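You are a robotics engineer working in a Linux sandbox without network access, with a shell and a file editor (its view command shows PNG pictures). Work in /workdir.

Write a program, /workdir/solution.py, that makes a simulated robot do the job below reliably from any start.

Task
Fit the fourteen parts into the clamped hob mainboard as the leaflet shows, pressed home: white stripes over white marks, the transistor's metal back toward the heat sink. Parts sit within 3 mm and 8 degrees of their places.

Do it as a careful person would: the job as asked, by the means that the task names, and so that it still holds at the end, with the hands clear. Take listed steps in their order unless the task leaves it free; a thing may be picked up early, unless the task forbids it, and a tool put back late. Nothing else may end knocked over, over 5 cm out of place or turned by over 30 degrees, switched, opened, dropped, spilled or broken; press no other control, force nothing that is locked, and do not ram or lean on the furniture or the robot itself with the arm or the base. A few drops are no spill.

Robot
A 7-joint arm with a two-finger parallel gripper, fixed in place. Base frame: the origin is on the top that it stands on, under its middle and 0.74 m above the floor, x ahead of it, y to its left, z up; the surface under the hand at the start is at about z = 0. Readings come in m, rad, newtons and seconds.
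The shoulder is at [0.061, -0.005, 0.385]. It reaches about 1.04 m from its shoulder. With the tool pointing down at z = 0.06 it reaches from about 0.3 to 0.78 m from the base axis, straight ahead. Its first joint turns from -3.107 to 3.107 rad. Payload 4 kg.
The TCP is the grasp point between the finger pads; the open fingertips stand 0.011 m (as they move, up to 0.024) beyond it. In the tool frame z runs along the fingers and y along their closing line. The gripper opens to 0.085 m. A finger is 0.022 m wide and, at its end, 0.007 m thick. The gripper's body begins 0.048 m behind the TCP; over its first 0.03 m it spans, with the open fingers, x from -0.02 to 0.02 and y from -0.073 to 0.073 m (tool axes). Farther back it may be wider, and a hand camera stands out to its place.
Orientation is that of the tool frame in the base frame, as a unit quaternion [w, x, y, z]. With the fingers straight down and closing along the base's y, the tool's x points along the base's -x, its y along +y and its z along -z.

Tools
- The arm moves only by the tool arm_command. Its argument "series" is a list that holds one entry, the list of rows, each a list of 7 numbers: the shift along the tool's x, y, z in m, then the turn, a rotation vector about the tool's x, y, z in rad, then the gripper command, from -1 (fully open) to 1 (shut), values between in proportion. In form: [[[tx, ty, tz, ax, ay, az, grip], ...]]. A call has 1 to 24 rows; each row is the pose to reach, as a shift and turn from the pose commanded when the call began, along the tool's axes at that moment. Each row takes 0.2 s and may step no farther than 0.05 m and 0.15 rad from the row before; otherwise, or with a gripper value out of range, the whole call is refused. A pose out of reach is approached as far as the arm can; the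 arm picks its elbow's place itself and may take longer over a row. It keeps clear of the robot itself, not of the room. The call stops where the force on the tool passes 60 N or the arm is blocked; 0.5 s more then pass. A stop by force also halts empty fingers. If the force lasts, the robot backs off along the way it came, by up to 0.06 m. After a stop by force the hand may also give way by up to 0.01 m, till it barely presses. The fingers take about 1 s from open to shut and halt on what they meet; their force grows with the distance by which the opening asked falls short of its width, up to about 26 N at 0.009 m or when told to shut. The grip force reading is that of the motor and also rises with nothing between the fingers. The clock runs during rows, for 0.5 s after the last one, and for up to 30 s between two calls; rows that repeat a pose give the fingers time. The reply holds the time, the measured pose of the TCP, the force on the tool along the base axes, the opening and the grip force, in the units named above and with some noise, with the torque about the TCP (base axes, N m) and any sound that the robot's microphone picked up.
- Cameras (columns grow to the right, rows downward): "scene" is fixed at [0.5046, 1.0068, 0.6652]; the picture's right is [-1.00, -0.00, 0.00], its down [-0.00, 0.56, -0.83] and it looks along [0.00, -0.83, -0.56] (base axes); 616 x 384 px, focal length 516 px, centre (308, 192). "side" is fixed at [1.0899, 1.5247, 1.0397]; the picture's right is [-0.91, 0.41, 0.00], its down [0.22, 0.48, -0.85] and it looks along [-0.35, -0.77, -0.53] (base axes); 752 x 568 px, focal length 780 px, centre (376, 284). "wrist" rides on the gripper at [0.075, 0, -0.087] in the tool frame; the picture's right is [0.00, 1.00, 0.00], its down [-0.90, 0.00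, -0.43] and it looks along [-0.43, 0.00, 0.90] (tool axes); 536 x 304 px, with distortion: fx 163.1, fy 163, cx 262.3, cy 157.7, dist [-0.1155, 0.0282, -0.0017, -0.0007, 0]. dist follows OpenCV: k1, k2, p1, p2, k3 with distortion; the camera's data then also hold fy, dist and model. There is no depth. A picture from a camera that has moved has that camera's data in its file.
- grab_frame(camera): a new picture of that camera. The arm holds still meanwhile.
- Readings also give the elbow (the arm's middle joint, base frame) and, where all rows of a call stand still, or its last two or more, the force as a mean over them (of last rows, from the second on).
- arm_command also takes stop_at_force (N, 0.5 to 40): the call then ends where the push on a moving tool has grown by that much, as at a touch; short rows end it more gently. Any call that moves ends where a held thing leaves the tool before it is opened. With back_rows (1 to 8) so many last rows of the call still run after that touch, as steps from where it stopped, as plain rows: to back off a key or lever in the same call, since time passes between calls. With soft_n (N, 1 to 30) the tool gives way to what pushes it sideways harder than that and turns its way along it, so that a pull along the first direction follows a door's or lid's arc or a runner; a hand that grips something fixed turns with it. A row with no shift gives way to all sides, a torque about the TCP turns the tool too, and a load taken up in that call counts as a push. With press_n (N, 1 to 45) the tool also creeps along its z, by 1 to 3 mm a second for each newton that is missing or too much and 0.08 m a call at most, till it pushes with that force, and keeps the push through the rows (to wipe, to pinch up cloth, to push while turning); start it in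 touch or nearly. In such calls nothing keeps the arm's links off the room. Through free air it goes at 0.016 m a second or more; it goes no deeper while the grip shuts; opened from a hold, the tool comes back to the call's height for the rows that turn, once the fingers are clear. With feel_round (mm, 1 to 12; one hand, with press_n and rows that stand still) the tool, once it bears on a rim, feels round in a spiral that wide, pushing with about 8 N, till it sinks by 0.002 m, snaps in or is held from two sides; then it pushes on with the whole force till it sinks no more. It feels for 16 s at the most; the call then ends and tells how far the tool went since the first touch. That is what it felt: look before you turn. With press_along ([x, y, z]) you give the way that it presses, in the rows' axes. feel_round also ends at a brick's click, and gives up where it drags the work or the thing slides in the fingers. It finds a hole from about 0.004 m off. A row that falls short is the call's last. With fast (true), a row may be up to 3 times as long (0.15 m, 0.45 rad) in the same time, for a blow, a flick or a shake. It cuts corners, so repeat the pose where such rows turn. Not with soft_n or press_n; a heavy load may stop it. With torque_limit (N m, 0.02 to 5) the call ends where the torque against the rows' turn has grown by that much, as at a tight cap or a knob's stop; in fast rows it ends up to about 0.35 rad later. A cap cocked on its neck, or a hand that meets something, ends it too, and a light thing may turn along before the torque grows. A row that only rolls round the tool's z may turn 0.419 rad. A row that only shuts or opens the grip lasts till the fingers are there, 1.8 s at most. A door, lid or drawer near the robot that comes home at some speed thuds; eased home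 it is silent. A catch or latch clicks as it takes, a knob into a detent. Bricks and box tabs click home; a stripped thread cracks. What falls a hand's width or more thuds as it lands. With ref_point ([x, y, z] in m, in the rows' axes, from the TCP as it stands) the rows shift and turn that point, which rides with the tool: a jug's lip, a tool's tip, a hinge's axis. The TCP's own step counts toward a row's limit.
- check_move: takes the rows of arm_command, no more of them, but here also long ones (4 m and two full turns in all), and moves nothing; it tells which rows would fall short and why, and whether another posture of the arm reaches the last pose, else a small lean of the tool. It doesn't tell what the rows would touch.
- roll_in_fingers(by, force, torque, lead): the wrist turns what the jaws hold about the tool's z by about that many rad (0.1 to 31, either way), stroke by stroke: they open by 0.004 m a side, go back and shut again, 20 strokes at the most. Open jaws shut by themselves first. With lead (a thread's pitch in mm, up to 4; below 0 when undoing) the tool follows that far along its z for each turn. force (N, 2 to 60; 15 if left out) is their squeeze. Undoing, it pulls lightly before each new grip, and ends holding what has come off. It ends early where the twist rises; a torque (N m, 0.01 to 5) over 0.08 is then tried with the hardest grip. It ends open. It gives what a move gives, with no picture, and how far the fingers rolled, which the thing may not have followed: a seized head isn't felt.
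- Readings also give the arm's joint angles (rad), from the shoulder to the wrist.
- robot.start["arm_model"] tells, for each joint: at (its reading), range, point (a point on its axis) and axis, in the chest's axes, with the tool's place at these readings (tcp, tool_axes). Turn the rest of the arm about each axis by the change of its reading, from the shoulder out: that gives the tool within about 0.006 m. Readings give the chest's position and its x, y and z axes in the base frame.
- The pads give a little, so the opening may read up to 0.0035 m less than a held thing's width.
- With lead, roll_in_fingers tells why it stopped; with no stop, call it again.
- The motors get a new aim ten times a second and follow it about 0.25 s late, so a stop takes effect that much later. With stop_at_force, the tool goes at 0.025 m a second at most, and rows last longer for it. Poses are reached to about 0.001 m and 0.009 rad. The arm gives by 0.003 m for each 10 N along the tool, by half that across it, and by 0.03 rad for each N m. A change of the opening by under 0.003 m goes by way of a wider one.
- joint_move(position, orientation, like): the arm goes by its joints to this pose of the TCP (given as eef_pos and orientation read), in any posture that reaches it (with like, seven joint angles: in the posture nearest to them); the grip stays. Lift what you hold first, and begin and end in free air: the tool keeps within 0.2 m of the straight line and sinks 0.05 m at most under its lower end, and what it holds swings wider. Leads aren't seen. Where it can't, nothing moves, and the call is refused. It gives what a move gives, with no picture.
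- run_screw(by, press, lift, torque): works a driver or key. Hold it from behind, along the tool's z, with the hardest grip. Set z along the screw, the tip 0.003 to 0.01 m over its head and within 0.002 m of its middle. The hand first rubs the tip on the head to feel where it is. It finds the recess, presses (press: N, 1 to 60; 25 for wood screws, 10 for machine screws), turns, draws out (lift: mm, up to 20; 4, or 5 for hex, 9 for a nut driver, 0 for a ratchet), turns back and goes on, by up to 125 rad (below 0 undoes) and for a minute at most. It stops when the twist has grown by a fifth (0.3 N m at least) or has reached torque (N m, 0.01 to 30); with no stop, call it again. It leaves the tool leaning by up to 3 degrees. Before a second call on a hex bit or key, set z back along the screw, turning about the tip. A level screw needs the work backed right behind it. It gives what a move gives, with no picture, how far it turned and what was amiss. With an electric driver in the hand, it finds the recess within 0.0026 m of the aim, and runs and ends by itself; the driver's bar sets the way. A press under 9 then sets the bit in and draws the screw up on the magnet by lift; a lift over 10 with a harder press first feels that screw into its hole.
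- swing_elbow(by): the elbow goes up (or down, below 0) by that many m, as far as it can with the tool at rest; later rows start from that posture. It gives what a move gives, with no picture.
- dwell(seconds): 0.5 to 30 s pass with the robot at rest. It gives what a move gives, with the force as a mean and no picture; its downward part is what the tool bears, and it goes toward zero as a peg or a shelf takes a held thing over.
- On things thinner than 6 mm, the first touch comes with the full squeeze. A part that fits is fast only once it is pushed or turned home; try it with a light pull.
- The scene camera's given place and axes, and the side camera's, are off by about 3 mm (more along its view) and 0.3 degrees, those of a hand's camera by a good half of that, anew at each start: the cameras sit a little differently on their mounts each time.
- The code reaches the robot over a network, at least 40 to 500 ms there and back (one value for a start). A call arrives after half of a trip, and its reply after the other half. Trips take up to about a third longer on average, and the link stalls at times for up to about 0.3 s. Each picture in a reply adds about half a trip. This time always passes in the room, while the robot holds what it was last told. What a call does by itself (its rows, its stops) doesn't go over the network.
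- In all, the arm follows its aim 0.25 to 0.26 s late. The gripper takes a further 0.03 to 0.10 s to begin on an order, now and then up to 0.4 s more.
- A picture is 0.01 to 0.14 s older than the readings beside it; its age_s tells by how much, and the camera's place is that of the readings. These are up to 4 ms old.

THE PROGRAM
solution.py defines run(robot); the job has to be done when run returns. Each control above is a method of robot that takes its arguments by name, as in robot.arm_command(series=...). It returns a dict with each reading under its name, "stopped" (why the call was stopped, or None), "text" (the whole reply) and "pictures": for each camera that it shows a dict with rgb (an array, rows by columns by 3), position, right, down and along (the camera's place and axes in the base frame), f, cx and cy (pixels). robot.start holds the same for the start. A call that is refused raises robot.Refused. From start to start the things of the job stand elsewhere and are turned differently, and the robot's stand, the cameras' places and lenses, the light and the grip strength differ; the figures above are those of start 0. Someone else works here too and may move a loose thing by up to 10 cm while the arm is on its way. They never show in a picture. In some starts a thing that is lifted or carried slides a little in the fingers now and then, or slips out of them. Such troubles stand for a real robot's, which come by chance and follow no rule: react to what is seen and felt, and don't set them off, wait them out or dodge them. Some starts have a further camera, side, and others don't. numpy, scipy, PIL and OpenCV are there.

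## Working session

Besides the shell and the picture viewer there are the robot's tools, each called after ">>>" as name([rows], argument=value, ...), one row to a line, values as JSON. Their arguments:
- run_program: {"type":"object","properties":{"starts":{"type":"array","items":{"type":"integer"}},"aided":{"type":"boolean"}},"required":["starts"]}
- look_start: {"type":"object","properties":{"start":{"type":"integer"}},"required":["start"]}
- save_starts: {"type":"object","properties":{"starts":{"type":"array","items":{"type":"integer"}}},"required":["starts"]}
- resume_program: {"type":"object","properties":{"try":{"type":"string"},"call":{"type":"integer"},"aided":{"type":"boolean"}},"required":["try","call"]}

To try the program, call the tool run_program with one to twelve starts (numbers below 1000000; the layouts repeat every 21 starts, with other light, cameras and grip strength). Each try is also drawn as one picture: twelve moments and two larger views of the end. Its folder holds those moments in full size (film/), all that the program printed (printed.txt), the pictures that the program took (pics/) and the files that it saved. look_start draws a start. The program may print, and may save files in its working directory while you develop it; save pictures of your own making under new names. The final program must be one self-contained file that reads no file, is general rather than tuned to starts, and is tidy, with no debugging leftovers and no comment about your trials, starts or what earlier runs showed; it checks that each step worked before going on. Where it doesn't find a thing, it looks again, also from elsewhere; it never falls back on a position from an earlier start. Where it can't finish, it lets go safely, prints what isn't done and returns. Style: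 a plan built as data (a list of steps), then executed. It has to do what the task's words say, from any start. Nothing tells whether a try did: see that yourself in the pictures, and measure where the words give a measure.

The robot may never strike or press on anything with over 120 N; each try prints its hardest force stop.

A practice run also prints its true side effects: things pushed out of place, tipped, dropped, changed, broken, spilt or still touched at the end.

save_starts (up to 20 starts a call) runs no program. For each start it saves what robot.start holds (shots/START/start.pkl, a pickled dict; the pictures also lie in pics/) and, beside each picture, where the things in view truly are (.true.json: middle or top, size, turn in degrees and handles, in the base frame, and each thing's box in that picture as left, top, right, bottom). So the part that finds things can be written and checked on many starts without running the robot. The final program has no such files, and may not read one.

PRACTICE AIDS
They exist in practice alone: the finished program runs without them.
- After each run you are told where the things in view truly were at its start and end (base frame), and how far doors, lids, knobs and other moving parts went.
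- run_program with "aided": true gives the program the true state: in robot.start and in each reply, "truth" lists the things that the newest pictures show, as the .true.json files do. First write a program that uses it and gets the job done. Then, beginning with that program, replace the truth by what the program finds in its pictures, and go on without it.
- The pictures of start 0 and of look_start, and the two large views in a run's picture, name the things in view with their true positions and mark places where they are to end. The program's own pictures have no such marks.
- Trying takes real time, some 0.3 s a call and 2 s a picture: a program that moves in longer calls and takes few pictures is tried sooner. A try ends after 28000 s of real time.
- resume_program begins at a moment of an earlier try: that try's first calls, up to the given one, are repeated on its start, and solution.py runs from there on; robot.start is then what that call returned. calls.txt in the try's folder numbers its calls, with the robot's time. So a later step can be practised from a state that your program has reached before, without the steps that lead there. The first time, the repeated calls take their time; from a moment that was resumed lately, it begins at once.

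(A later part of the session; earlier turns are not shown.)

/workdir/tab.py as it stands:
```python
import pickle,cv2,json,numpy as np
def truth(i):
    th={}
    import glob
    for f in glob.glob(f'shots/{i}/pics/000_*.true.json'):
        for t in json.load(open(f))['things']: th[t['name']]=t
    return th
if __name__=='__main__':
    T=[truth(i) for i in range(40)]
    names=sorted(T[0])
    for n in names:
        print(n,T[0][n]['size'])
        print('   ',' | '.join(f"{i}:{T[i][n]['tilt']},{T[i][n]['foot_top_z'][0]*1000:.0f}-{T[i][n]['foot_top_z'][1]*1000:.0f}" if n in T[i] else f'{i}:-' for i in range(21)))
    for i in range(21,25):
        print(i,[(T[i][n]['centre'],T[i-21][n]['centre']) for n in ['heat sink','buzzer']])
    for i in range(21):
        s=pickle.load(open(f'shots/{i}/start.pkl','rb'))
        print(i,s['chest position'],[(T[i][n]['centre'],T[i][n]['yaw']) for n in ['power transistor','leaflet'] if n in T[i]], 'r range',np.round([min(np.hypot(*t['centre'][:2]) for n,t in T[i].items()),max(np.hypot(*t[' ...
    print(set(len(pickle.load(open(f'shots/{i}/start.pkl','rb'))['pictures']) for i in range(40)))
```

```bash
cd /workdir; for s in 12 10 3; do grep -E "^(arrive|zero|dwell|\()" runs/006_start$s/printed.txt | head -19 | python3 -c "
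import sys,re
for l in sys.stdin:
    m=re.findall(r'\[([^\]]*)\]',l); print(l.split('[')[0].ljust(20),[round(float(x),1) for x in m[0].split()],[round(float(x),1) for x in m[1].split()])
" > /tmp/$s.txt; done; paste /tmp/12.txt <(cut -c21- /tmp/10.txt) <(cut -c21- /tmp/3.txt)
```

```text
arrive 27.7          [-1.5, 0.2, 0.1] [-3.8, 4.6, 6.0]	 [0.8, 1.1, -1.0] [-0.0, -0.0, 1.9]	 [0.3, -1.0, -0.9] [-5.7, 1.9, 0.1]
zero 28.7            [-1.8, -0.0, -0.4] [-2.5, 3.1, 4.7]	 [0.9, 1.2, -0.7] [1.3, -2.5, 1.9]	 [0.1, -0.8, -1.1] [-3.8, 1.3, 0.1]
zero 29.6            [-1.7, -0.0, -0.4] [-2.5, 3.1, 4.7]	 [0.9, 1.2, -0.7] [1.3, -2.5, 1.9]	 [0.1, -0.8, -1.1] [-3.8, 1.3, 0.1]
zero 30.6            [-1.7, -0.0, -0.4] [-2.5, 3.1, 4.7]	 [0.9, 1.2, -0.7] [1.3, -2.5, 1.9]	 [0.1, -0.8, -1.1] [-3.8, 1.3, 0.1]
dwell 33.4           [-1.7, -0.0, -0.4] [-2.5, 3.1, 4.7]	 [0.9, 1.2, -0.7] [1.3, -2.5, 1.9]	 [0.1, -0.8, -1.1] [-3.8, 1.3, 0.1]
(0.3, 0, 0) 34.4     [-2.0, -0.0, -0.4] [-2.5, 3.1, 4.7]	 [1.0, -0.3, -0.6] [1.3, -2.5, 1.9]	 [-0.2, -0.8, -1.1] [-3.8, 1.3, 0.1]
(0.3, 0, 0) 35.3     [-1.5, 0.2, -0.4] [-2.5, 3.1, 4.7]	 [0.6, -0.3, -0.8] [1.3, -2.5, 1.9]	 [0.1, 0.2, -0.7] [-3.8, 1.3, 0.1]
(0.3, 0, 0) 36.3     [-0.6, -0.4, 0.6] [-2.5, 3.1, 4.7]	 [0.4, -0.3, -0.7] [1.3, -2.5, 1.9]	 [-0.2, 0.1, -0.7] [-3.8, 1.3, 0.1]
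(0.3, 0, 0) 37.3     [-0.9, -0.4, 0.5] [-2.5, 3.1, 4.7]	 [0.7, 0.9, 0.4] [1.3, -2.5, 1.9]	 [-0.5, 0.1, -0.7] [-3.8, 1.3, 0.1]
(0, -0.5, 0) 38.3    [-0.9, 0.1, 0.5] [-2.5, 3.1, 4.7]	 [0.4, 0.2, 0.3] [1.9, -0.6, 1.9]	 [-0.5, 0.6, -0.7] [-3.8, 1.3, 0.1]
(0, -0.5, 0) 39.3    [-0.9, 0.6, 0.5] [-2.5, 3.1, 4.7]	 [-0.2, -0.1, 0.3] [1.3, -2.5, 1.9]	 [-0.2, 1.0, 0.3] [-3.8, 1.3, 0.1]
(0, -0.5, 0) 40.3    [-0.5, -0.1, 0.7] [-2.5, 3.1, 4.7]	 [-0.1, 0.4, 0.5] [1.3, -2.5, 1.9]	 [0.0, 0.2, 0.3] [-3.8, 1.3, 0.1]
(0, 0, -2) 41.2      [-0.5, 0.2, 0.1] [-2.5, 3.1, 4.7]	 [0.1, 0.5, 0.2] [1.9, -0.6, 1.9]	 [-0.3, 0.2, 0.2] [-3.8, 1.3, 0.1]
(0, 0, -2) 42.2      [-0.7, 0.3, 0.1] [-2.5, 3.1, 4.7]	 [0.3, 0.5, 0.1] [1.9, -0.6, 1.9]	 [0.4, 0.8, -0.1] [-3.8, 1.3, 0.1]
(0, 0, -2) 43.2      [-1.7, -0.0, 0.1] [-1.0, 4.4, 4.7]	 [0.9, 0.6, -0.7] [1.3, -2.5, 1.9]	 [0.1, 0.9, -0.6] [-3.8, 1.3, 0.1]
(10, 0, 0) 44.2      [-1.3, 0.3, 0.4] [-2.5, 3.1, 4.7]	 [0.2, 0.4, -0.5] [-0.0, -0.0, 1.9]	 [-0.2, -0.1, -0.2] [-3.8, 1.3, 0.1]
(0, 0, 0) 45.2       [-1.5, 0.4, 0.4] [-2.5, 3.1, 4.7]	 [0.3, 0.4, -0.2] [1.3, -2.5, 1.9]	 [-0.5, 0.1, -0.2] [-3.8, 1.3, 0.1]
(0, 10, 0) 46.2      [-2.2, -0.0, -0.1] [-2.5, 3.1, 4.7]	 [-0.0, 0.5, -0.3] [-0.6, -1.9, 1.9]	 [-0.6, 0.2, -1.0] [-5.7, 1.9, 0.1]
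(0, 0, 0) 47.2       [-2.1, -0.3, -0.1] [-2.5, 3.1, 4.7]	 [-0.0, 0.6, -0.3] [1.3, -2.5, 1.9]	 [-0.5, 0.2, -0.8] [-3.8, 1.3, 0.1]
```

```bash
cd /workdir; ls; ls dev runs; cat dev/base.py dev/kin.py
```

```text
dev
pics
runs
shots
solution.py
start0
tab.py
up.py
v
dev:
ba0.py
base.py
board.py
boards.pkl
e1.py
e2.py
e3.py
kin.py
lay.py
mont.py
t.py

runs:
003_start0
004_start0
005_start17
006_start0
006_start10
006_start12
006_start3
import numpy as np, cv2, pickle, json, time
from scipy.spatial.transform import Rotation as Rot

def quat_R(q):
    return Rot.from_quat([q[1], q[2], q[3], q[0]]).as_matrix()
def R_quat(R):
    q = Rot.from_matrix(R).as_quat()
    return [float(q[3]), float(q[0]), float(q[1]), float(q[2])]
def rv(v):
    return Rot.from_rotvec(v).as_matrix()
def Rz(a): return rv([0,0,a])
def Ry(a): return rv([0,a,0])
def Rx(a): return rv([a,0,0])
DOWN = np.diag([-1., 1., -1.])
CAM_P = np.array([0.075, 0, -0.087])
CAM_R = np.array([[0, 1, 0], [-0.9026, 0, -0.4304], [-0.4304, 0, 0.9026]]).T

class Arm:
    def __init__(s, robot):
        s.r = robot; s.last = robot.start
        s.p = np.array(robot.start['eef_pos']); s.R = quat_R(robot.start['orientation']); s.g = -1.0
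        s.n = 0; s.log = []
    def meas(s):
        return np.array(s.last['eef_pos']), quat_R(s.last['orientation'])
    def sync(s):
        s.p, s.R = s.meas()
    def rows(s, poses, **kw):
        rows = []
        for p, R, g in poses:
            rows.append([*map(float, s.R.T @ (p - s.p)), *map(float, Rot.from_matrix(s.R.T @ R).as_rotvec()), float(g)])
        s.last = s.r.arm_command(series=[rows], **kw)
        s.p, s.R, s.g = poses[-1]
        if s.last['stopped'] or 'press_n' in kw or 'soft_n' in kw: s.sync()
        return s.last
    def move(s, p, R=None, g=None, step=0.04, astep=0.13, hold=0, **kw):
        p = np.array(p, float); R = s.R if R is None else R; g = s.g if g is None else g
        w = Rot.from_matrix(s.R.T @ R).as_rotvec()
        n = max(1, int(np.ceil(max(np.linalg.norm(p - s.p) / step, np.linalg.norm(w) / astep))))
        poses = [(s.p + (p - s.p) * k / n, s.R @ rv(w * k / n), g) for k in range(1, n + 1)]
        poses += [poses[-1]] * hold
        for i in range(0, len(poses), 24):
            r = s.rows(poses[i:i + 24], **kw)
            if r['stopped']:
                print('STOP', r['stopped']); break
        return r
    def jump(s, p, R, **kw):
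        s.last = s.r.joint_move(position=[float(v) for v in p], orientation=R_quat(R), **kw)
        s.sync(); return s.last
    def snap(s, cam='wrist', tag=''):
        r = s.r.grab_frame(camera=cam)
        d = {k: v for k, v in r.items() if k != 'pictures'}
        d['pic'] = r['pictures'][cam]; d['tag'] = tag; d['last'] = {k: v for k, v in s.last.items() if k != 'pictures'}
        s.log.append(d)
        return d
    def save(s):
        pickle.dump(s.log, open('log.pkl', 'wb'))

def look_pose(target, dirn, dist, right):
    a = np.array(dirn, float); a /= np.linalg.norm(a)
    r = np.array(right, float); r = r - a * (r @ a); r /= np.linalg.norm(r)
    C = np.stack([r, np.cross(a, r), a], 1)
    R = C @ CAM_R.T
    return np.array(target) - a * dist - R @ CAM_P, R

def project(pic, P):
    P = np.asarray(P, float) - pic['position']
    z = P @ pic['along']; x = (P @ pic['right']) / z; y = (P @ pic['down']) / z
    if 'dist' in pic:
        k1, k2, p1, p2, k3 = pic['dist']; r2 = x * x + y * y
        f = 1 + r2 * (k1 + r2 * (k2 + r2 * k3))
        x, y = x * f + 2 * p1 * x * y + p2 * (r2 + 2 * x * x), y * f + p1 * (r2 + 2 * y * y) + 2 * p2 * x * y
    return np.stack([pic['f'] * x + pic['cx'], pic.get('fy', pic['f']) * y + pic['cy']], -1)
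def ortho(pic, o, u, v, w, h, res, off=0.0):
    a, b = np.meshgrid((np.arange(int(w / res)) + .5) * res - w / 2, h / 2 - (np.arange(int(h / res)) + .5) * res)
    P = o + a[..., None] * u + b[..., None] * v
    m = project(pic, P).astype(np.float32) + off
    return cv2.remap(pic['rgb'], m[..., 0], m[..., 1], cv2.INTER_CUBIC)
def grid(im,res,x0,y0,st=0.02):
    h,w=im.shape[:2]
    for x in np.arange(np.ceil(x0/st)*st,x0+w*res-1e-6,st):
        px=int((x-x0)/res); im[:,px]=im[:,px]*0.6+np.array([255,255,0])*0.4; cv2.putText(im,'%d'%round(x*1000),(px+2,12),0,0.4,(255,255,0))
    for y in np.arange(np.floor(y0/st)*st,y0-h*res+1e-6,-st):
        py=min(h-1,int((y0-y)/res)); im[py]=im[py]*0.6+np.array([255,255,0])*0.4; cv2.putText(im,'%d'%round(y*1000),(2,py+12),0,0.4,(255,255,0))
    return im
class Kin:
    def __init__(s, start):
        m = start['arm_model']
        c = np.array(start['chest position'])
        s.q0 = np.array(m['at']); s.lim = np.array(m['range'])
        s.pt = np.array(m['point']) + c; s.ax = np.array(m['axis']); s.ax /= np.linalg.norm(s.ax, axis=1)[:, None]
        s.tcp = np.array(m['tcp']) + c; s.R0 = Rot.from_matrix(np.array(m['tool_axes']).T).as_matrix()
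        s.K = np.array([[[0, -a[2], a[1]], [a[2], 0, -a[0]], [-a[1], a[0], 0]] for a in s.ax]); s.K2 = s.K @ s.K
    def fk(s, q):
        d = np.asarray(q) - s.q0
        Rs = np.eye(3) + np.sin(d)[:, None, None] * s.K + (1 - np.cos(d))[:, None, None] * s.K2
        R = np.eye(3); t = np.zeros(3); pts = np.empty((7, 3)); axs = np.empty((7, 3))
        for i in range(7):
            pts[i] = R @ s.pt[i] + t; axs[i] = R @ s.ax[i]
            R = R @ Rs[i]; t = pts[i] - R @ s.pt[i]
        return R @ s.tcp + t, R @ s.R0, pts, axs
    def ik(s, p, R, q, it=40):
        q = np.array(q, float)
        for _ in range(it):
            pp, RR, pts, axs = s.fk(q)
            e = np.r_[p - pp, 0.3 * cv2.Rodrigues(R @ RR.T)[0].ravel()]
            n = np.linalg.norm(e)
            if n < 2e-4: return q
            J = np.vstack([np.cross(axs, pp - pts).T, 0.3 * axs.T])
            dq = J.T @ np.linalg.solve(J @ J.T + 1e-4 * np.eye(6), e)
            q = q + dq * min(1, 0.5 / np.abs(dq).max())
        return None
    def postures(s, p, R):
        out = []
        w = p - R[:, 2] * 0.3
        az = np.arctan2(w[1], w[0] - 0.06)
        for j3 in (0, 0.4, -0.4, 0.8, -0.8):
            for j5 in (0, 1.5, -1.5, 3):
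                q = np.array([az + 0.6*j3, 0.6, j3, 1.5, j5, 1.0, 0.0])
                _, RR, _, axs = s.fk(q)
                x = RR.T @ R[:, 0]
                q[6] = -np.arctan2(x[1], x[0])
                q = s.ik(p, R, q)
                if q is None: continue
                q = (q + np.pi) % (2 * np.pi) - np.pi
                m = np.minimum(q - s.lim[:, 0], s.lim[:, 1] - q)
                if m.min() > 0.03:
                    out.append((np.minimum(m, 0.5).sum() + 2*min(m.min(),0.5) - 0.3*abs(q[2]) - 0.1*abs(q[4]), q))
        out.sort(key=lambda a: -a[0])
        return [q for _, q in out]
```

```bash
cd /workdir; cat dev/board.py dev/e3.py dev/mont.py dev/tab.py dev/lay.py
```

```text
from scipy.optimize import least_squares
MM = 0.001
BOARD_Z = 0.021
SEATS = {'heat sink': ((-56, 42), [(-28, 0), (28, 0)]), 'ring choke': ((24, 42), [(-8, 0), (8, 0)]),
         'black film capacitor': ((80, 42), [(-15, 0), (15, 0)]), 'power transistor': ((-82, 23), [(-5.4, 0), (0, 0), (5.4, 0)]),
         'rectifier module': ((-36, 23), [(-12.5, 0), (-2.5, 0), (5, 0), (12.5, 0)]), 'control card': ((-58, -6), [(-12, 0), (5, 0), (12, 0)]),
         'grey film capacitor': ((20, 0), [(-13, 0), (13, 0)]), 'small transformer': ((78, 0), [(-6, -6), (6, -6), (-6, 6), (6, 6)]),
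         'yellow film capacitor': ((-34, -42), [(-10.5, 0), (10.5, 0)]), 'white relay': ((4, -42), [(-6, 0), (6, 0)]),
         'blue can capacitor': ((36, -42), [(-3.75, 0), (3.75, 0)]), 'purple can capacitor': ((64, -42), [(-2.5, 0), (2.5, 0)]),
         'buzzer': ((93, -42), [(-5, 0), (5, 0)]), 'ceramic fuse': ((-82, -42), [])}
HOLES = np.array([[c[0] + x, c[1] + y, 0] for c, pins in SEATS.values() for x, y in pins]) * MM

def adj(pic, m):
    C = Rot.from_matrix(np.stack([pic['right'], pic['down'], pic['along']], 1)).as_matrix()
    q = dict(pic); q['position'] = pic['position'] + C @ m[:3]; q['right'], q['down'], q['along'] = (C @ rv(m[3:6])).T
    return q
def ortho2(pic, o, yaw, w, h, res):
    R = Rz(yaw)
    a, b = np.meshgrid((np.arange(round(w / res)) + .5) * res - w / 2, (np.arange(round(h / res)) + .5) * res - h / 2)
    P = o + a[..., None] * R[:, 0] + b[..., None] * R[:, 1]
    m = project(pic, P).astype(np.float32); d = P - pic['position']
    m[d @ pic['along'] < 0.4 * np.linalg.norm(d, axis=-1)] = -10
    return cv2.remap(pic['rgb'].astype(np.float32), m[..., 0], m[..., 1], cv2.INTER_CUBIC)
def orange(im):
    return (im[..., 0] > 1.1 * im[..., 1]) & (im[..., 1] > 1.6 * im[..., 2]) & (im[..., 0] > 35)
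def board_blobs(pic, o, size, res):
    m = orange(ortho2(pic, o, 0, size, size, res)).astype(np.uint8)
    k = int(0.012 / res) | 1
    m = cv2.morphologyEx(cv2.morphologyEx(m, cv2.MORPH_CLOSE, np.ones((k, k))), cv2.MORPH_OPEN, np.ones((2 * k + 1, 2 * k + 1)))
    out = []
    for c in cv2.findContours(m, cv2.RETR_EXTERNAL, cv2.CHAIN_APPROX_NONE)[0]:
        (x, y), (w, h), a = cv2.minAreaRect(c)
        if w < h: w, h, a = h, w, a + 90
        e = abs(w * res - 0.216) + abs(h * res - 0.133) + 0.1 * abs(cv2.contourArea(c) * res ** 2 / (0.216 * 0.133) - 1)
        out.append((e, np.array([o[0] + (x + .5) * res - size / 2, o[1] + (y + .5) * res - size / 2, BOARD_Z, np.radians(a)])))
    return sorted(out, key=lambda a: a[0])
def board_side(pic, b):
    im = ortho2(pic, b[:3], b[3], 0.216, 0.132, MM)[..., 2]
    return b + [0, 0, 0, np.pi * (im[14:34, 130:172].mean() < im[::-1, ::-1][14:34, 130:172].mean())]
def find_holes(pic, b, reach):
    res = 0.25 * MM
    im = ortho2(pic, b[:3], b[3], 0.23, 0.12, res)
    ok = cv2.erode((im[..., 0] > 0.35 * np.percentile(im[..., 0], 70)).astype(np.uint8) | 0, np.ones((1, 1)))
    g = np.log(np.maximum(im[..., 0], 5))
    ok = cv2.blur(ok.astype(np.float32), (33, 33)) > 0.9
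    dog = (cv2.GaussianBlur(g, (0, 0), 1.6) - cv2.GaussianBlur(g, (0, 0), 4.8)) * ok
    px = np.round((HOLES[:, :2] + [0.115, 0.06]) / res - .5).astype(int); n = int(reach / res)
    votes = sum(dog[y - n:y + n + 1, x - n:x + n + 1] for x, y in px)
    px = px + np.array(np.unravel_index(votes.argmin(), votes.shape))[::-1] - n
    idx, uv = [], []
    yy, xx = np.mgrid[-8:9, -8:9]
    for j, (x, y) in enumerate(px):
        sub = dog[y - 5:y + 6, x - 5:x + 6]; k = np.unravel_index(sub.argmin(), sub.shape)
        if min(k) == 0 or max(k) == 10 or sub.min() > -0.04: continue
        x, y = x + k[1] - 5, y + k[0] - 5
        if not ok[y - 8:y + 9, x - 8:x + 9].all(): continue
        w = np.clip(0.5 * sub.min() - dog[y - 8:y + 9, x - 8:x + 9], 0, None) * (np.hypot(xx, yy) < 6)
        q = (np.array([x + (w * xx).sum() / w.sum(), y + (w * yy).sum() / w.sum()]) + .5) * res - [0.115, 0.06]
        idx.append(j); uv.append(project(pic, b[:3] + Rz(b[3])[:, :2] @ q))
    return np.array(idx, int), np.reshape(uv, (-1, 2))
def calibrate(pics, b, zsig=0.002):
    m = np.zeros(6)
    for reach in (0.007, 0.002):
        obs = [find_holes(adj(p, m), b, reach) for p in pics]
        def f(z):
            W = z[:3] + HOLES @ Rz(z[3]).T
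            r = [(project(adj(p, z[4:]), W[j]) - uv).ravel() for p, (j, uv) in zip(pics, obs)]
            return np.concatenate(r + [z[4:7] / 0.002 * 0.3, z[7:] / 0.004 * 0.3, [(z[2] - BOARD_Z) / zsig * 0.3]])
        s = least_squares(f, np.r_[b, m], loss='soft_l1', f_scale=0.3, x_scale='jac')
        b, m = s.x[:4], s.x[4:]
    k = 0
    for j, uv in obs:
        r = s.fun[k:k + 2 * len(j)].reshape(-1, 2); k += 2 * len(j)
        print('   view', len(j), np.median(r, 0), np.median(np.abs(r), 0))
    return b, m
np.set_printoptions(precision=4,suppress=True,linewidth=160)
def tip(w): return 0.011 + 0.05715*(np.sqrt(1-(w/2/0.05715-0.1045)**2)-0.769)
def gcmd(w): return float(np.clip(1-2*w/0.085,-1,1))
def setup(robot, A, K):
    c=sorted([x for cam in ('scene','side') for x in board_blobs(robot.start['pictures'][cam],np.array([0.1,0,BOARD_Z]),1.6,0.003)],key=lambda a:a[0])
    b=c[0][1]
    az=np.arctan2(b[1],b[0]-0.06)
    A.move(np.r_[A.p[:2],0.35])
    R=Rz(az+np.pi)@DOWN
    p,R=look_pose(b[:3],R@CAM_R[:,2],0.3,R[:,1]); p[2]=0.3
    q=K.postures(p,R); t=time.time(); A.jump(p,R,like=[float(x) for x in q[0]]); print('jump',A.last['time'],time.time()-t, A.last['text'])
    d=A.snap(tag='b0'); b=board_side(d['pic'],board_blobs(d['pic'],b[:3],0.5,0.001)[0][1]); print(b)
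    pics=[]
    for k,(ya,ti) in enumerate([(np.pi,0),(np.pi/2*1.2,-0.4),(np.pi/2*0.4,0.0),(np.pi/2*1.5,0.4)]):
        R=Rz(az+ya)@DOWN@Ry(ti)
        p,R=look_pose(b[:3],R@CAM_R[:,2],0.16,R[:,1])
        A.move(p,R,hold=3); pics.append(A.snap(tag='cal')['pic']); print(A.last['joint angles'],A.last['time'])
    t=time.time(); b,m=calibrate(pics,b); print('board',b,'mount',m*1000,time.time()-t)
    return b,m
def run(robot):
    print('T0',time.time())
    A = Arm(robot); K = Kin(robot.start)
    b,m=setup(robot,A,K); Rb=Rz(b[3])
    az=np.arctan2(b[1],b[0]-0.06)
    R=Rz(az+np.pi*0.75)@DOWN
    p=b[:3]+[0,0,0.06]
    def rep(tag):
        print(tag,'%.1f'%A.last['time'],(np.array(A.last['eef_pos'])-A.p)*1000,Rot.from_matrix(quat_R(A.last['orientation'])@A.R.T).as_rotvec()*1000,A.last['force'])
    A.move(p,R,g=1); rep('arrive')
    for i in range(3): A.move(A.p); rep('zero')
    A.last=robot.dwell(seconds=2); rep('dwell')
    for d in [(0.3,0,0)]*4+[(0,-0.5,0)]*3+[(0,0,-2)]*3+[(10,0,0),(0,0,0),(0,10,0),(0,0,0)]:
        A.move(A.p+np.array(d)*MM); rep(str(d))
    for k in range(2):
        A.move(p+[0.02*k,0,-0.03],hold=1); rep('above')
        r=A.move(A.p+[0,0,-0.012],step=0.001,stop_at_force=2.0); print(r['text'])
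        A.last=robot.dwell(seconds=0.5); rep('dwell'); print(A.last['eef_pos'])
        A.move(A.p+[0,0,-0.002],hold=2); rep('push2'); print(A.last['eef_pos'])
        A.move(A.p+[0,0,-0.002],hold=2); rep('push4'); print(A.last['eef_pos'])
    A.move(p)
    print(robot.check_move(series=[[[0,0,-0.1,0,0,0,1],[0,0,-0.1,0,0,3,1],[0.5,0,-0.1,0,0,3,1]]]))
    t=time.time(); A.last=robot.swing_elbow(by=0.2); print(A.last['text'],time.time()-t)
    A.save()
    print('T1',time.time())
import sys,pickle,cv2,numpy as np
# mont.py log idxs scale cols [x0 y0 x1 y1]
L=pickle.load(open(sys.argv[1],'rb')); idx=eval('list(np.r_['+sys.argv[2]+'])'); s=float(sys.argv[3]); cols=int(sys.argv[4])
ims=[]
for i in idx:
    im=L[i]['pic']['rgb']
    if len(sys.argv)>5:
        x0,y0,x1,y1=map(int,sys.argv[5:9]); im=im[y0:y1,x0:x1]
    im=cv2.resize(im,None,fx=s,fy=s,interpolation=cv2.INTER_CUBIC)
    cv2.putText(im,f"{i} {L[i].get('tag','')}",(3,16),0,0.6,(255,255,0),1); ims.append(im)
while len(ims)%cols: ims.append(ims[0]*0)
cv2.imwrite('/workdir/v/a.png',np.vstack([np.hstack(ims[i:i+cols]) for i in range(0,len(ims),cols)])[:,:,::-1])
exec(open('/workdir/dev/base.py').read())
import sys; sys.path.insert(0,'/workdir')
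from tab import truth
def ortho2(pic,o,u,v,w,h,res):
    a, b = np.meshgrid((np.arange(int(w / res)) + .5) * res - w / 2, h / 2 - (np.arange(int(h / res)) + .5) * res)
    P = o + a[..., None] * u + b[..., None] * v
    m = project(pic, P).astype(np.float32); z=(P-pic['position'])@pic['along']; m[z<0.05]=-10
    return cv2.remap(pic['rgb'], m[..., 0], m[..., 1], cv2.INTER_LINEAR)
out={}
for i in range(21):
    s=pickle.load(open(f'shots/{i}/start.pkl','rb')); T=truth(i); best=[]
    for c in ('scene','side'):
        res=0.002
        im=ortho2(s['pictures'][c],np.array([0.1,0,0.021]),np.eye(3)[0],np.eye(3)[1],1.6,1.6,res).astype(float)+1
        m=((im[...,0]>1.15*im[...,1])&(im[...,1]>1.7*im[...,2])&(im[...,0]>40)).astype(np.uint8)
        m=cv2.morphologyEx(m,cv2.MORPH_CLOSE,np.ones((5,5))); m=cv2.morphologyEx(m,cv2.MORPH_OPEN,np.ones((7,7)))
        for k in cv2.findContours(m,cv2.RETR_EXTERNAL,cv2.CHAIN_APPROX_NONE)[0]:
            (x,y),(w,h),a=cv2.minAreaRect(k)
            if w<h: w,h,a=h,w,a+90
            e=abs(w*res-0.216)+abs(h*res-0.133)+abs(cv2.contourArea(k)*res*res/(0.216*0.133)-1)*0.1
            best.append((e,0.1+(x+.5)*res-0.8,0.8-(y+.5)*res,-a))
    best.sort(); e,x,y,a=best[0]
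    ty=T['power transistor']['yaw']; a=a+180*round((ty-a)/180)
    out[i]=(x,y,np.radians(a))
    Rb=Rz(np.radians(a)); f=lambda p:(Rb.T@(np.array(p)-[x,y,0]))[:2].round(3)
    print(i,np.round([e,best[1][0],x,y,a],3),'robot',f([0,0,0]),'leaf',(f(T['leaflet']['centre']),round((T['leaflet']['yaw']-a+180)%360-180)) if 'leaflet' in T else None,'Q',f(T['power transistor']['centre']),round((ty-a+180)%360-180),'BR',f(T['rectifier module']['centre']),round((T['rectifier module']['yaw']-a+180)%360-180))
pickle.dump(out,open('dev/boards.pkl','wb'))
tiles=[]
for i in range(21):
    x,y,a=out[i]; T=truth(i); Rb=Rz(a); im=np.full((330,620,3),255,np.uint8); sc=600
    px=lambda p:np.int32(np.stack([310+sc*p[...,0],150-sc*p[...,1]],-1)*16)
    def rect(c,yaw,w,h,col,fill=False):
        P=np.array([[-1,-1,0],[1,-1,0],[1,1,0],[-1,1,0]])*[w/2,h/2,0]@Rz(yaw).T+[c[0],c[1],0]
        P=(P-[x,y,0])@Rb
        (cv2.fillPoly(im,[px(P)],col,cv2.LINE_AA,4) if fill else cv2.polylines(im,[px(P)],True,col,1,cv2.LINE_AA,4))
    rect([x,y],a,0.252,0.148,(60,60,60),True); rect([x,y],a,0.216,0.133,(230,160,40),True)
    rect([-0.04,0],0,0.42,0.2,(0,0,0))
    t=T['power transistor']; ya=np.radians(t['yaw']); rect(np.array(t['centre'])+Rz(ya)@[0.062,0,0],ya,0.19,0.146,(250,170,200),True)
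    t=T['rectifier module']; ya=np.radians(t['yaw']); rect(np.array(t['centre'])+Rz(ya)@[0.005,0,0],ya,0.19,0.146,(250,170,200),True)
    rect(np.array([x,y,0])+Rb@[0,0.262,0],a,0.42,0.193,(200,200,200))
    for n,t in T.items():
        if 'pink' in n: continue
        sz=t['size']; w,h=sz[0],(sz[1] if t['tilt']<20 or 'fuse' in n else sz[2])
        col={'black':(0,0,0),'blue ':(0,0,255),'purpl':(160,0,200),'yello':(220,220,0),'grey ':(130,130,130),'ring ':(200,90,0),'small':(255,0,0),'white':(0,200,200),'heat ':(90,120,120),'ceram':(0,200,0)}.get(n[:5],(50,50,50))
        rect(t['centre'],np.radians(t['yaw']),w,h,col,n!='leaflet')
    cv2.putText(im,str(i),(5,25),0,0.9,(255,0,0),2); im[-1]=0; im[:,-1]=0
    tiles.append(im)
cv2.imwrite('v/a.png',np.vstack([np.hstack(tiles[k:k+3]) for k in range(0,21,3)])[:,:,::-1])cat: dev/tab.py: No such file or directory
```

View /workdir/start0/pics/000_scene.png

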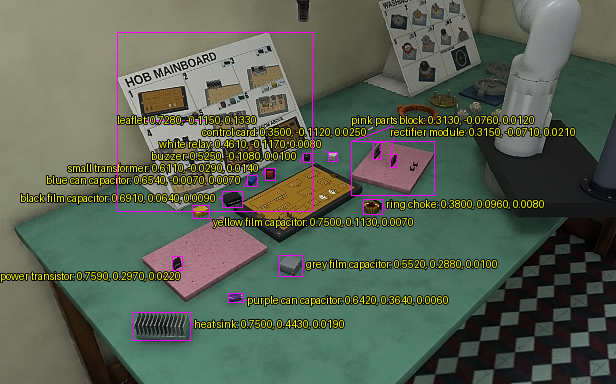

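```bash
cd /workdir; cat tab.py; python -c "
import pickle
L=pickle.load(open('runs/005_start17/log.pkl','rb'))
for i,d in enumerate(L): print(i,d['tag'],d['pic']['rgb'].shape, end=' | ')
"; python dev/mont.py runs/005_start17/log.pkl 2,5,6,7,12,13,18,19,24,25,30,31 1 3
```

```text
import pickle,cv2,json,numpy as np
def truth(i):
    th={}
    import glob
    for f in glob.glob(f'shots/{i}/pics/000_*.true.json'):
        for t in json.load(open(f))['things']: th[t['name']]=t
    return th
if __name__=='__main__':
    T=[truth(i) for i in range(40)]
    names=sorted(T[0])
    for n in names:
        print(n,T[0][n]['size'])
        print('   ',' | '.join(f"{i}:{T[i][n]['tilt']},{T[i][n]['foot_top_z'][0]*1000:.0f}-{T[i][n]['foot_top_z'][1]*1000:.0f}" if n in T[i] else f'{i}:-' for i in range(21)))
    for i in range(21,25):
        print(i,[(T[i][n]['centre'],T[i-21][n]['centre']) for n in ['heat sink','buzzer']])
    for i in range(21):
        s=pickle.load(open(f'shots/{i}/start.pkl','rb'))
        print(i,s['chest position'],[(T[i][n]['centre'],T[i][n]['yaw']) for n in ['power transistor','leaflet'] if n in T[i]], 'r range',np.round([min(np.hypot(*t['centre'][:2]) for n,t in T[i].items()),max(np.hypot(*t['centre'][:2]) for n,t in T[i].items())],2))
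    print(set(len(pickle.load(open(f'shots/{i}/start.pkl','rb'))['pictures']) for i in range(40)))
0 grip (568, 752, 3) | 1 grip (568, 752, 3) | 2 w0.04 (304, 536, 3) | 3 grip (568, 752, 3) | 4 grip (568, 752, 3) | 5 w0 (304, 536, 3) | 6 purple can capacitor (304, 536, 3) | 7 purple can capacitor (304, 536, 3) | 8 purple can capacitor (568, 752, 3) | 9 purple can capacitor (568, 752, 3) | 10 purple can capacitor (568, 752, 3) | 11 purple can capacitor (304, 536, 3) | 12 ring choke (304, 536, 3) | 13 ring choke (304, 536, 3) | 14 ring choke (568, 752, 3) | 15 ring choke (568, 752, 3) | 16 ring choke (568, 752, 3) | 17 ring choke (304, 536, 3) | 18 small transformer (304, 536, 3) | 19 small transformer (304, 536, 3) | 20 small transformer (568, 752, 3) | 21 small transformer (568, 752, 3) | 22 small transformer (568, 752, 3) | 23 small transformer (304, 536, 3) | 24 ceramic fuse (304, 536, 3) | 25 ceramic fuse (304, 536, 3) | 26 ceramic fuse (568, 752, 3) | 27 ceramic fuse (568, 752, 3) | 28 ceramic fuse (568, 752, 3) | 29 ceramic fuse (304, 536, 3) | 30 power transistor (304, 536, 3) | 31 power transistor (304, 536, 3) | 32 power transistor (568, 752, 3) | 33 power transistor (568, 752, 3) | 34 power transistor (568, 752, 3) | 35 power transistor (304, 536, 3) | 36 rectifier module (304, 536, 3) | 37 rectifier module (304, 536, 3) | 38 rectifier module (568, 752, 3) | 39 rectifier module (568, 752, 3) | 40 rectifier module (568, 752, 3) | 41 rectifier module (304, 536, 3) | 42 control card (304, 536, 3) | 43 control card (304, 536, 3) | 44 control card (304, 536, 3) | 45 buzzer (304, 536, 3) | 46 buzzer (304, 536, 3) | 47 buzzer (304, 536, 3) | 48 blue can capacitor (304, 536, 3) | 49 blue can capacitor (304, 536, 3) | 50 blue can capacitor (304, 536, 3) | 51 white relay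 (304, 536, 3) | 52 white relay (304, 536, 3) | 53 white relay (568, 752, 3) | 54 white relay (568, 752, 3) | 55 white relay (568, 752, 3) | 56 white relay (304, 536, 3) | 57 yellow film capacitor (304, 536, 3) | 58 yellow film capacitor (304, 536, 3) | 59 yellow film capacitor (568, 752, 3) | 60 yellow film capacitor (568, 752, 3) | 61 yellow film capacitor (568, 752, 3) | 62 yellow film capacitor (304, 536, 3) | 63 grey film capacitor (304, 536, 3) | 64 grey film capacitor (304, 536, 3) | 65 grey film capacitor (568, 752, 3) | 66 grey film capacitor (568, 752, 3) | 67 grey film capacitor (568, 752, 3) | 68 grey film capacitor (304, 536, 3) | 69 black film capacitor (304, 536, 3) | 70 black film capacitor (304, 536, 3) | 71 black film capacitor (304, 536, 3) | 
```

View /workdir/v/a.png

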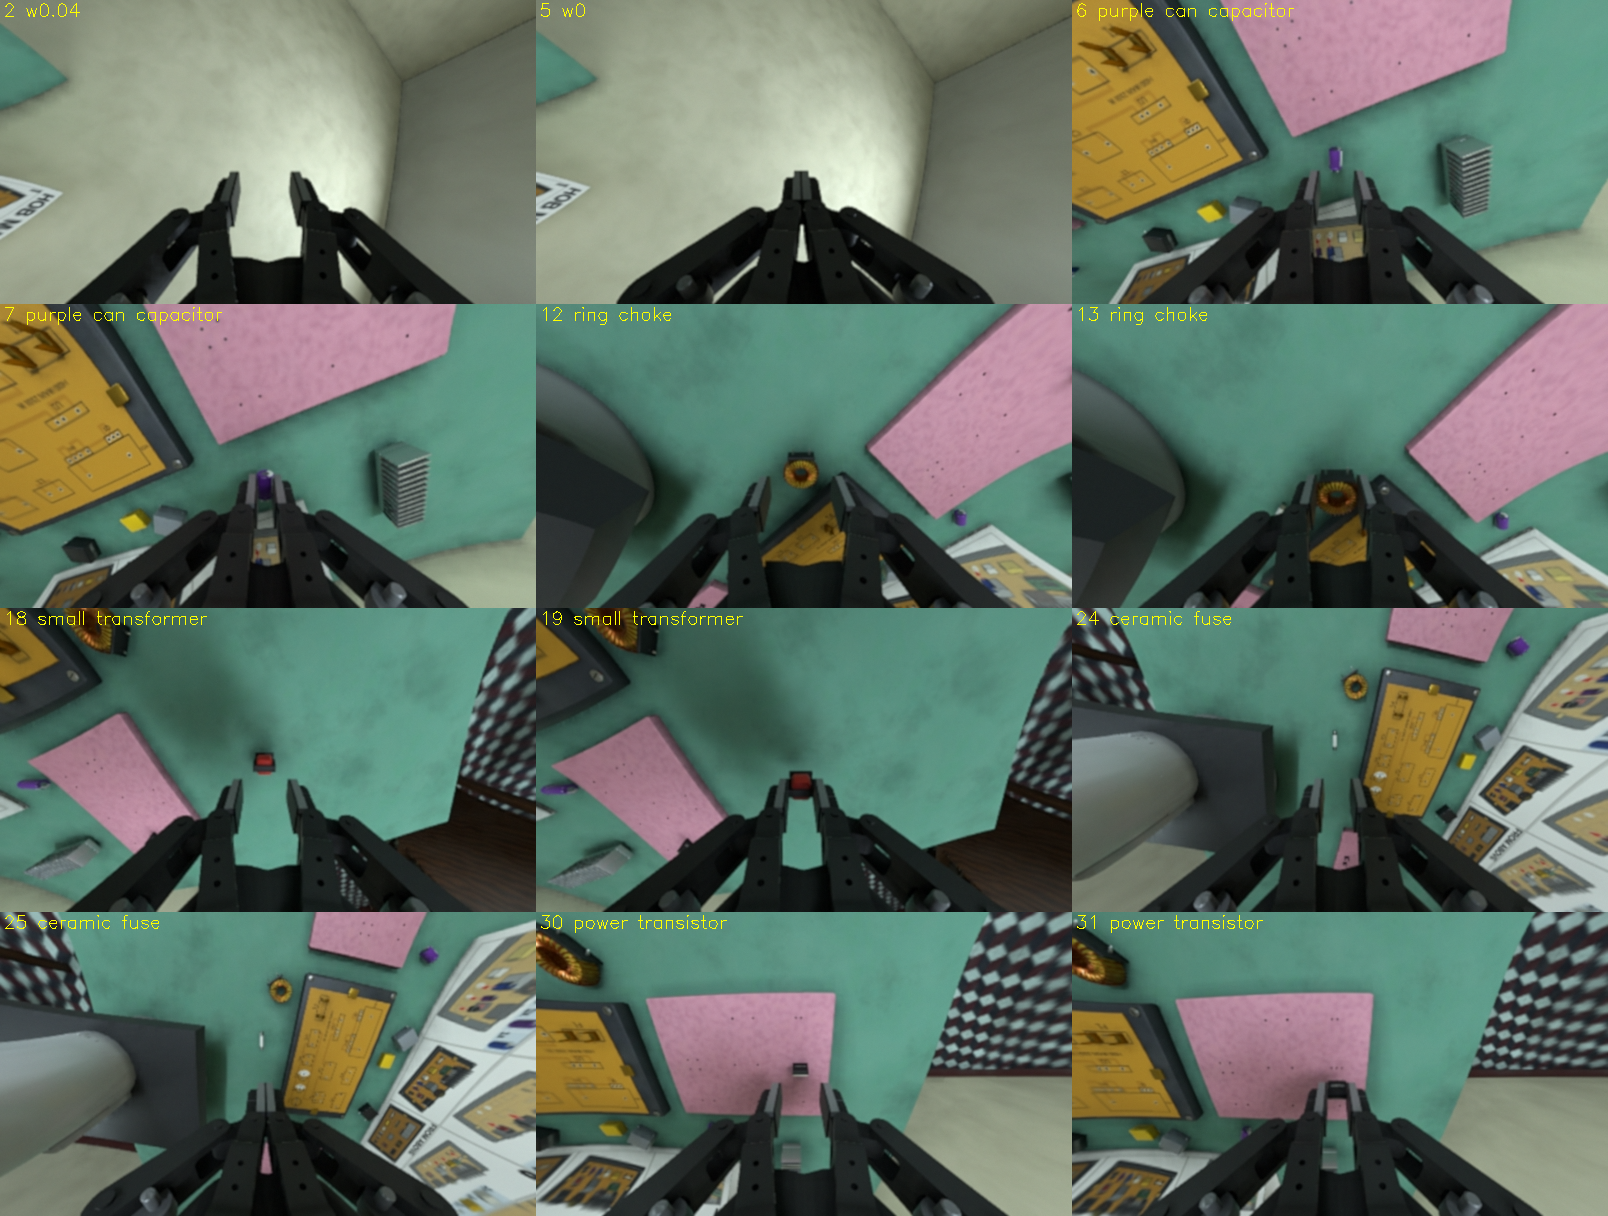

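```bash
cd /workdir; python dev/mont.py runs/005_start17/log.pkl 8,9,10,14,15,16,20,21,22,32,33,34,38,39,40,53,54,55,59,60,61,65,66,67 1.0 6 226 134 526 434; cp v/a.png v/b.png; python -c "
import pickle
L=pickle.load(open('runs/004_start0/log.pkl','rb'))
for i,d in enumerate(L): print(i,d['tag'],d['pic']['rgb'].shape, end=' | ')
"; cat dev/e2.py
```

```text
0 board (304, 536, 3) | 1 board (304, 536, 3) | 2 board (304, 536, 3) | 3 board (304, 536, 3) | 4 board (304, 536, 3) | 5 boardlow (304, 536, 3) | 6 boardlow (304, 536, 3) | 7 boardlow (304, 536, 3) | 8 boardlow (304, 536, 3) | 9 boardlow (304, 536, 3) | 10 boardlow (304, 536, 3) | 11 leaf (304, 536, 3) | 12 leaf (304, 536, 3) | 13 leaf (304, 536, 3) | 14 leaf (304, 536, 3) | 15 leaf (304, 536, 3) | 16 leaf (304, 536, 3) | 17 leaf (304, 536, 3) | 18 leaf (304, 536, 3) | 19 leaf (304, 536, 3) | 20 leaf (304, 536, 3) | 21 leaf (304, 536, 3) | np.set_printoptions(precision=4,suppress=True,linewidth=160)
def tip(w): return 0.011 + 0.05715*(np.sqrt(1-(w/2/0.05715-0.1045)**2)-0.769)
def gcmd(w): return float(np.clip(1-2*w/0.085,-1,1))
def run(robot):
    A = Arm(robot); K = Kin(robot.start)
    T={t['name']:t for t in robot.start['truth']}
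    def go(p, R):
        q = K.postures(p, R)
        if not q: print('no posture', p); return False
        try:
            r = A.jump(p, R, like=[float(x) for x in q[0]])
        except robot.Refused as e:
            print('refused', e); return False
        return True
    cam=robot.start['pictures']['side']; a=cam['along']; 
    def show(d,tag,rolls,off=0.02):
        # tool z along picture's -right
        z=-cam['right']; 
        z=np.array([0.7116,-0.7026,0.]); z/=np.linalg.norm(z); x=a-z*(a@z); x/=np.linalg.norm(x)
        R=np.stack([x,np.cross(z,x),z],1)
        p=cam['position']+a*d-z*off
        for k,ro in enumerate(rolls):
            if k==0:
                if not go(p,R@Rz(ro)): return
            A.move(p,R@Rz(ro),hold=2,astep=0.4 if k else 0.1); A.snap('side',tag)
    A.move(A.p+[0,0,0.05])
    show(0.35,'grip',[0,np.pi/2],-0.08)
    for w in (0.06,0.04,0.02,0.0):
        r=A.move(A.p,g=gcmd(w),hold=4); print(w,r['width'],r['grasp_force'])
        if w in (0.04,0): A.snap('wrist','w%g'%w)
        if w in (0.04,): show(0.3,'grip',[0,np.pi/2],-0.06)
    for n in ['purple can capacitor','ring choke','small transformer','heat sink','ceramic fuse','power transistor','rectifier module','control card','buzzer','blue can capacitor','white relay','yellow film capacitor','grey film capacitor','black film capacitor']:
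        t=T[n]; c=np.array(t['centre']); yaw=np.radians(t['yaw']); w=t['size'][0]
        if n in('heat sink','ceramic fuse'): yaw+=np.pi/2; w=t['size'][1]
        Rs=[Rz(yaw+k*np.pi+np.pi/2)@DOWN for k in (0,1)]
        R=max(Rs,key=lambda R:R[1,0])
        top=t['foot_top_z'][1]
        z=max(top-(0.011 if t['tilt'] else 0.008),0.001)+tip(w)
        p=np.r_[c[:2],z]
        if not go(p+[0,0,0.25],R): continue
        A.move(p+[0,0,0.04],R,g=gcmd(w+0.015),hold=2); A.snap('wrist',n)
        r=A.move(p,R,step=0.02,hold=1)
        r=A.move(p,R,g=1,hold=4); print(n,'grasp',r['width'],r['grasp_force'],r['force'])
        for dz in (0.003,0.006,0.012):
            if 'transistor' in n or 'card' in n:
                r=A.move(p+[0,0,dz],R,hold=2); print('  lift',dz,r['force'],r['eef_pos'])
        r=A.move(p+[0,0,0.03],R,step=0.01,hold=1); d=A.snap('wrist',n); print([x for x in d['truth'] if x['name']==n])
        r=A.move(p+[0,0,0.3],R); 
        show(0.17,n,[0,np.pi/2*0.8,np.pi])
        print('  width',A.last['width'])
        go(p+[0,0,0.3],R)
        A.move(p+[0,0,0.02],R)
        r=A.move(p+[0,0,0.000],R,step=0.005,hold=2); print('  down',r['force'],r['eef_pos'],p)
        A.move(A.p,g=gcmd(w+0.015),hold=3)
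        A.move(p+[0,0,0.05],R); d=A.snap('wrist',n); print([x for x in d['truth'] if x['name']==n])
        A.move(p+[0,0,0.25],R)
        A.save()
    A.save()
```

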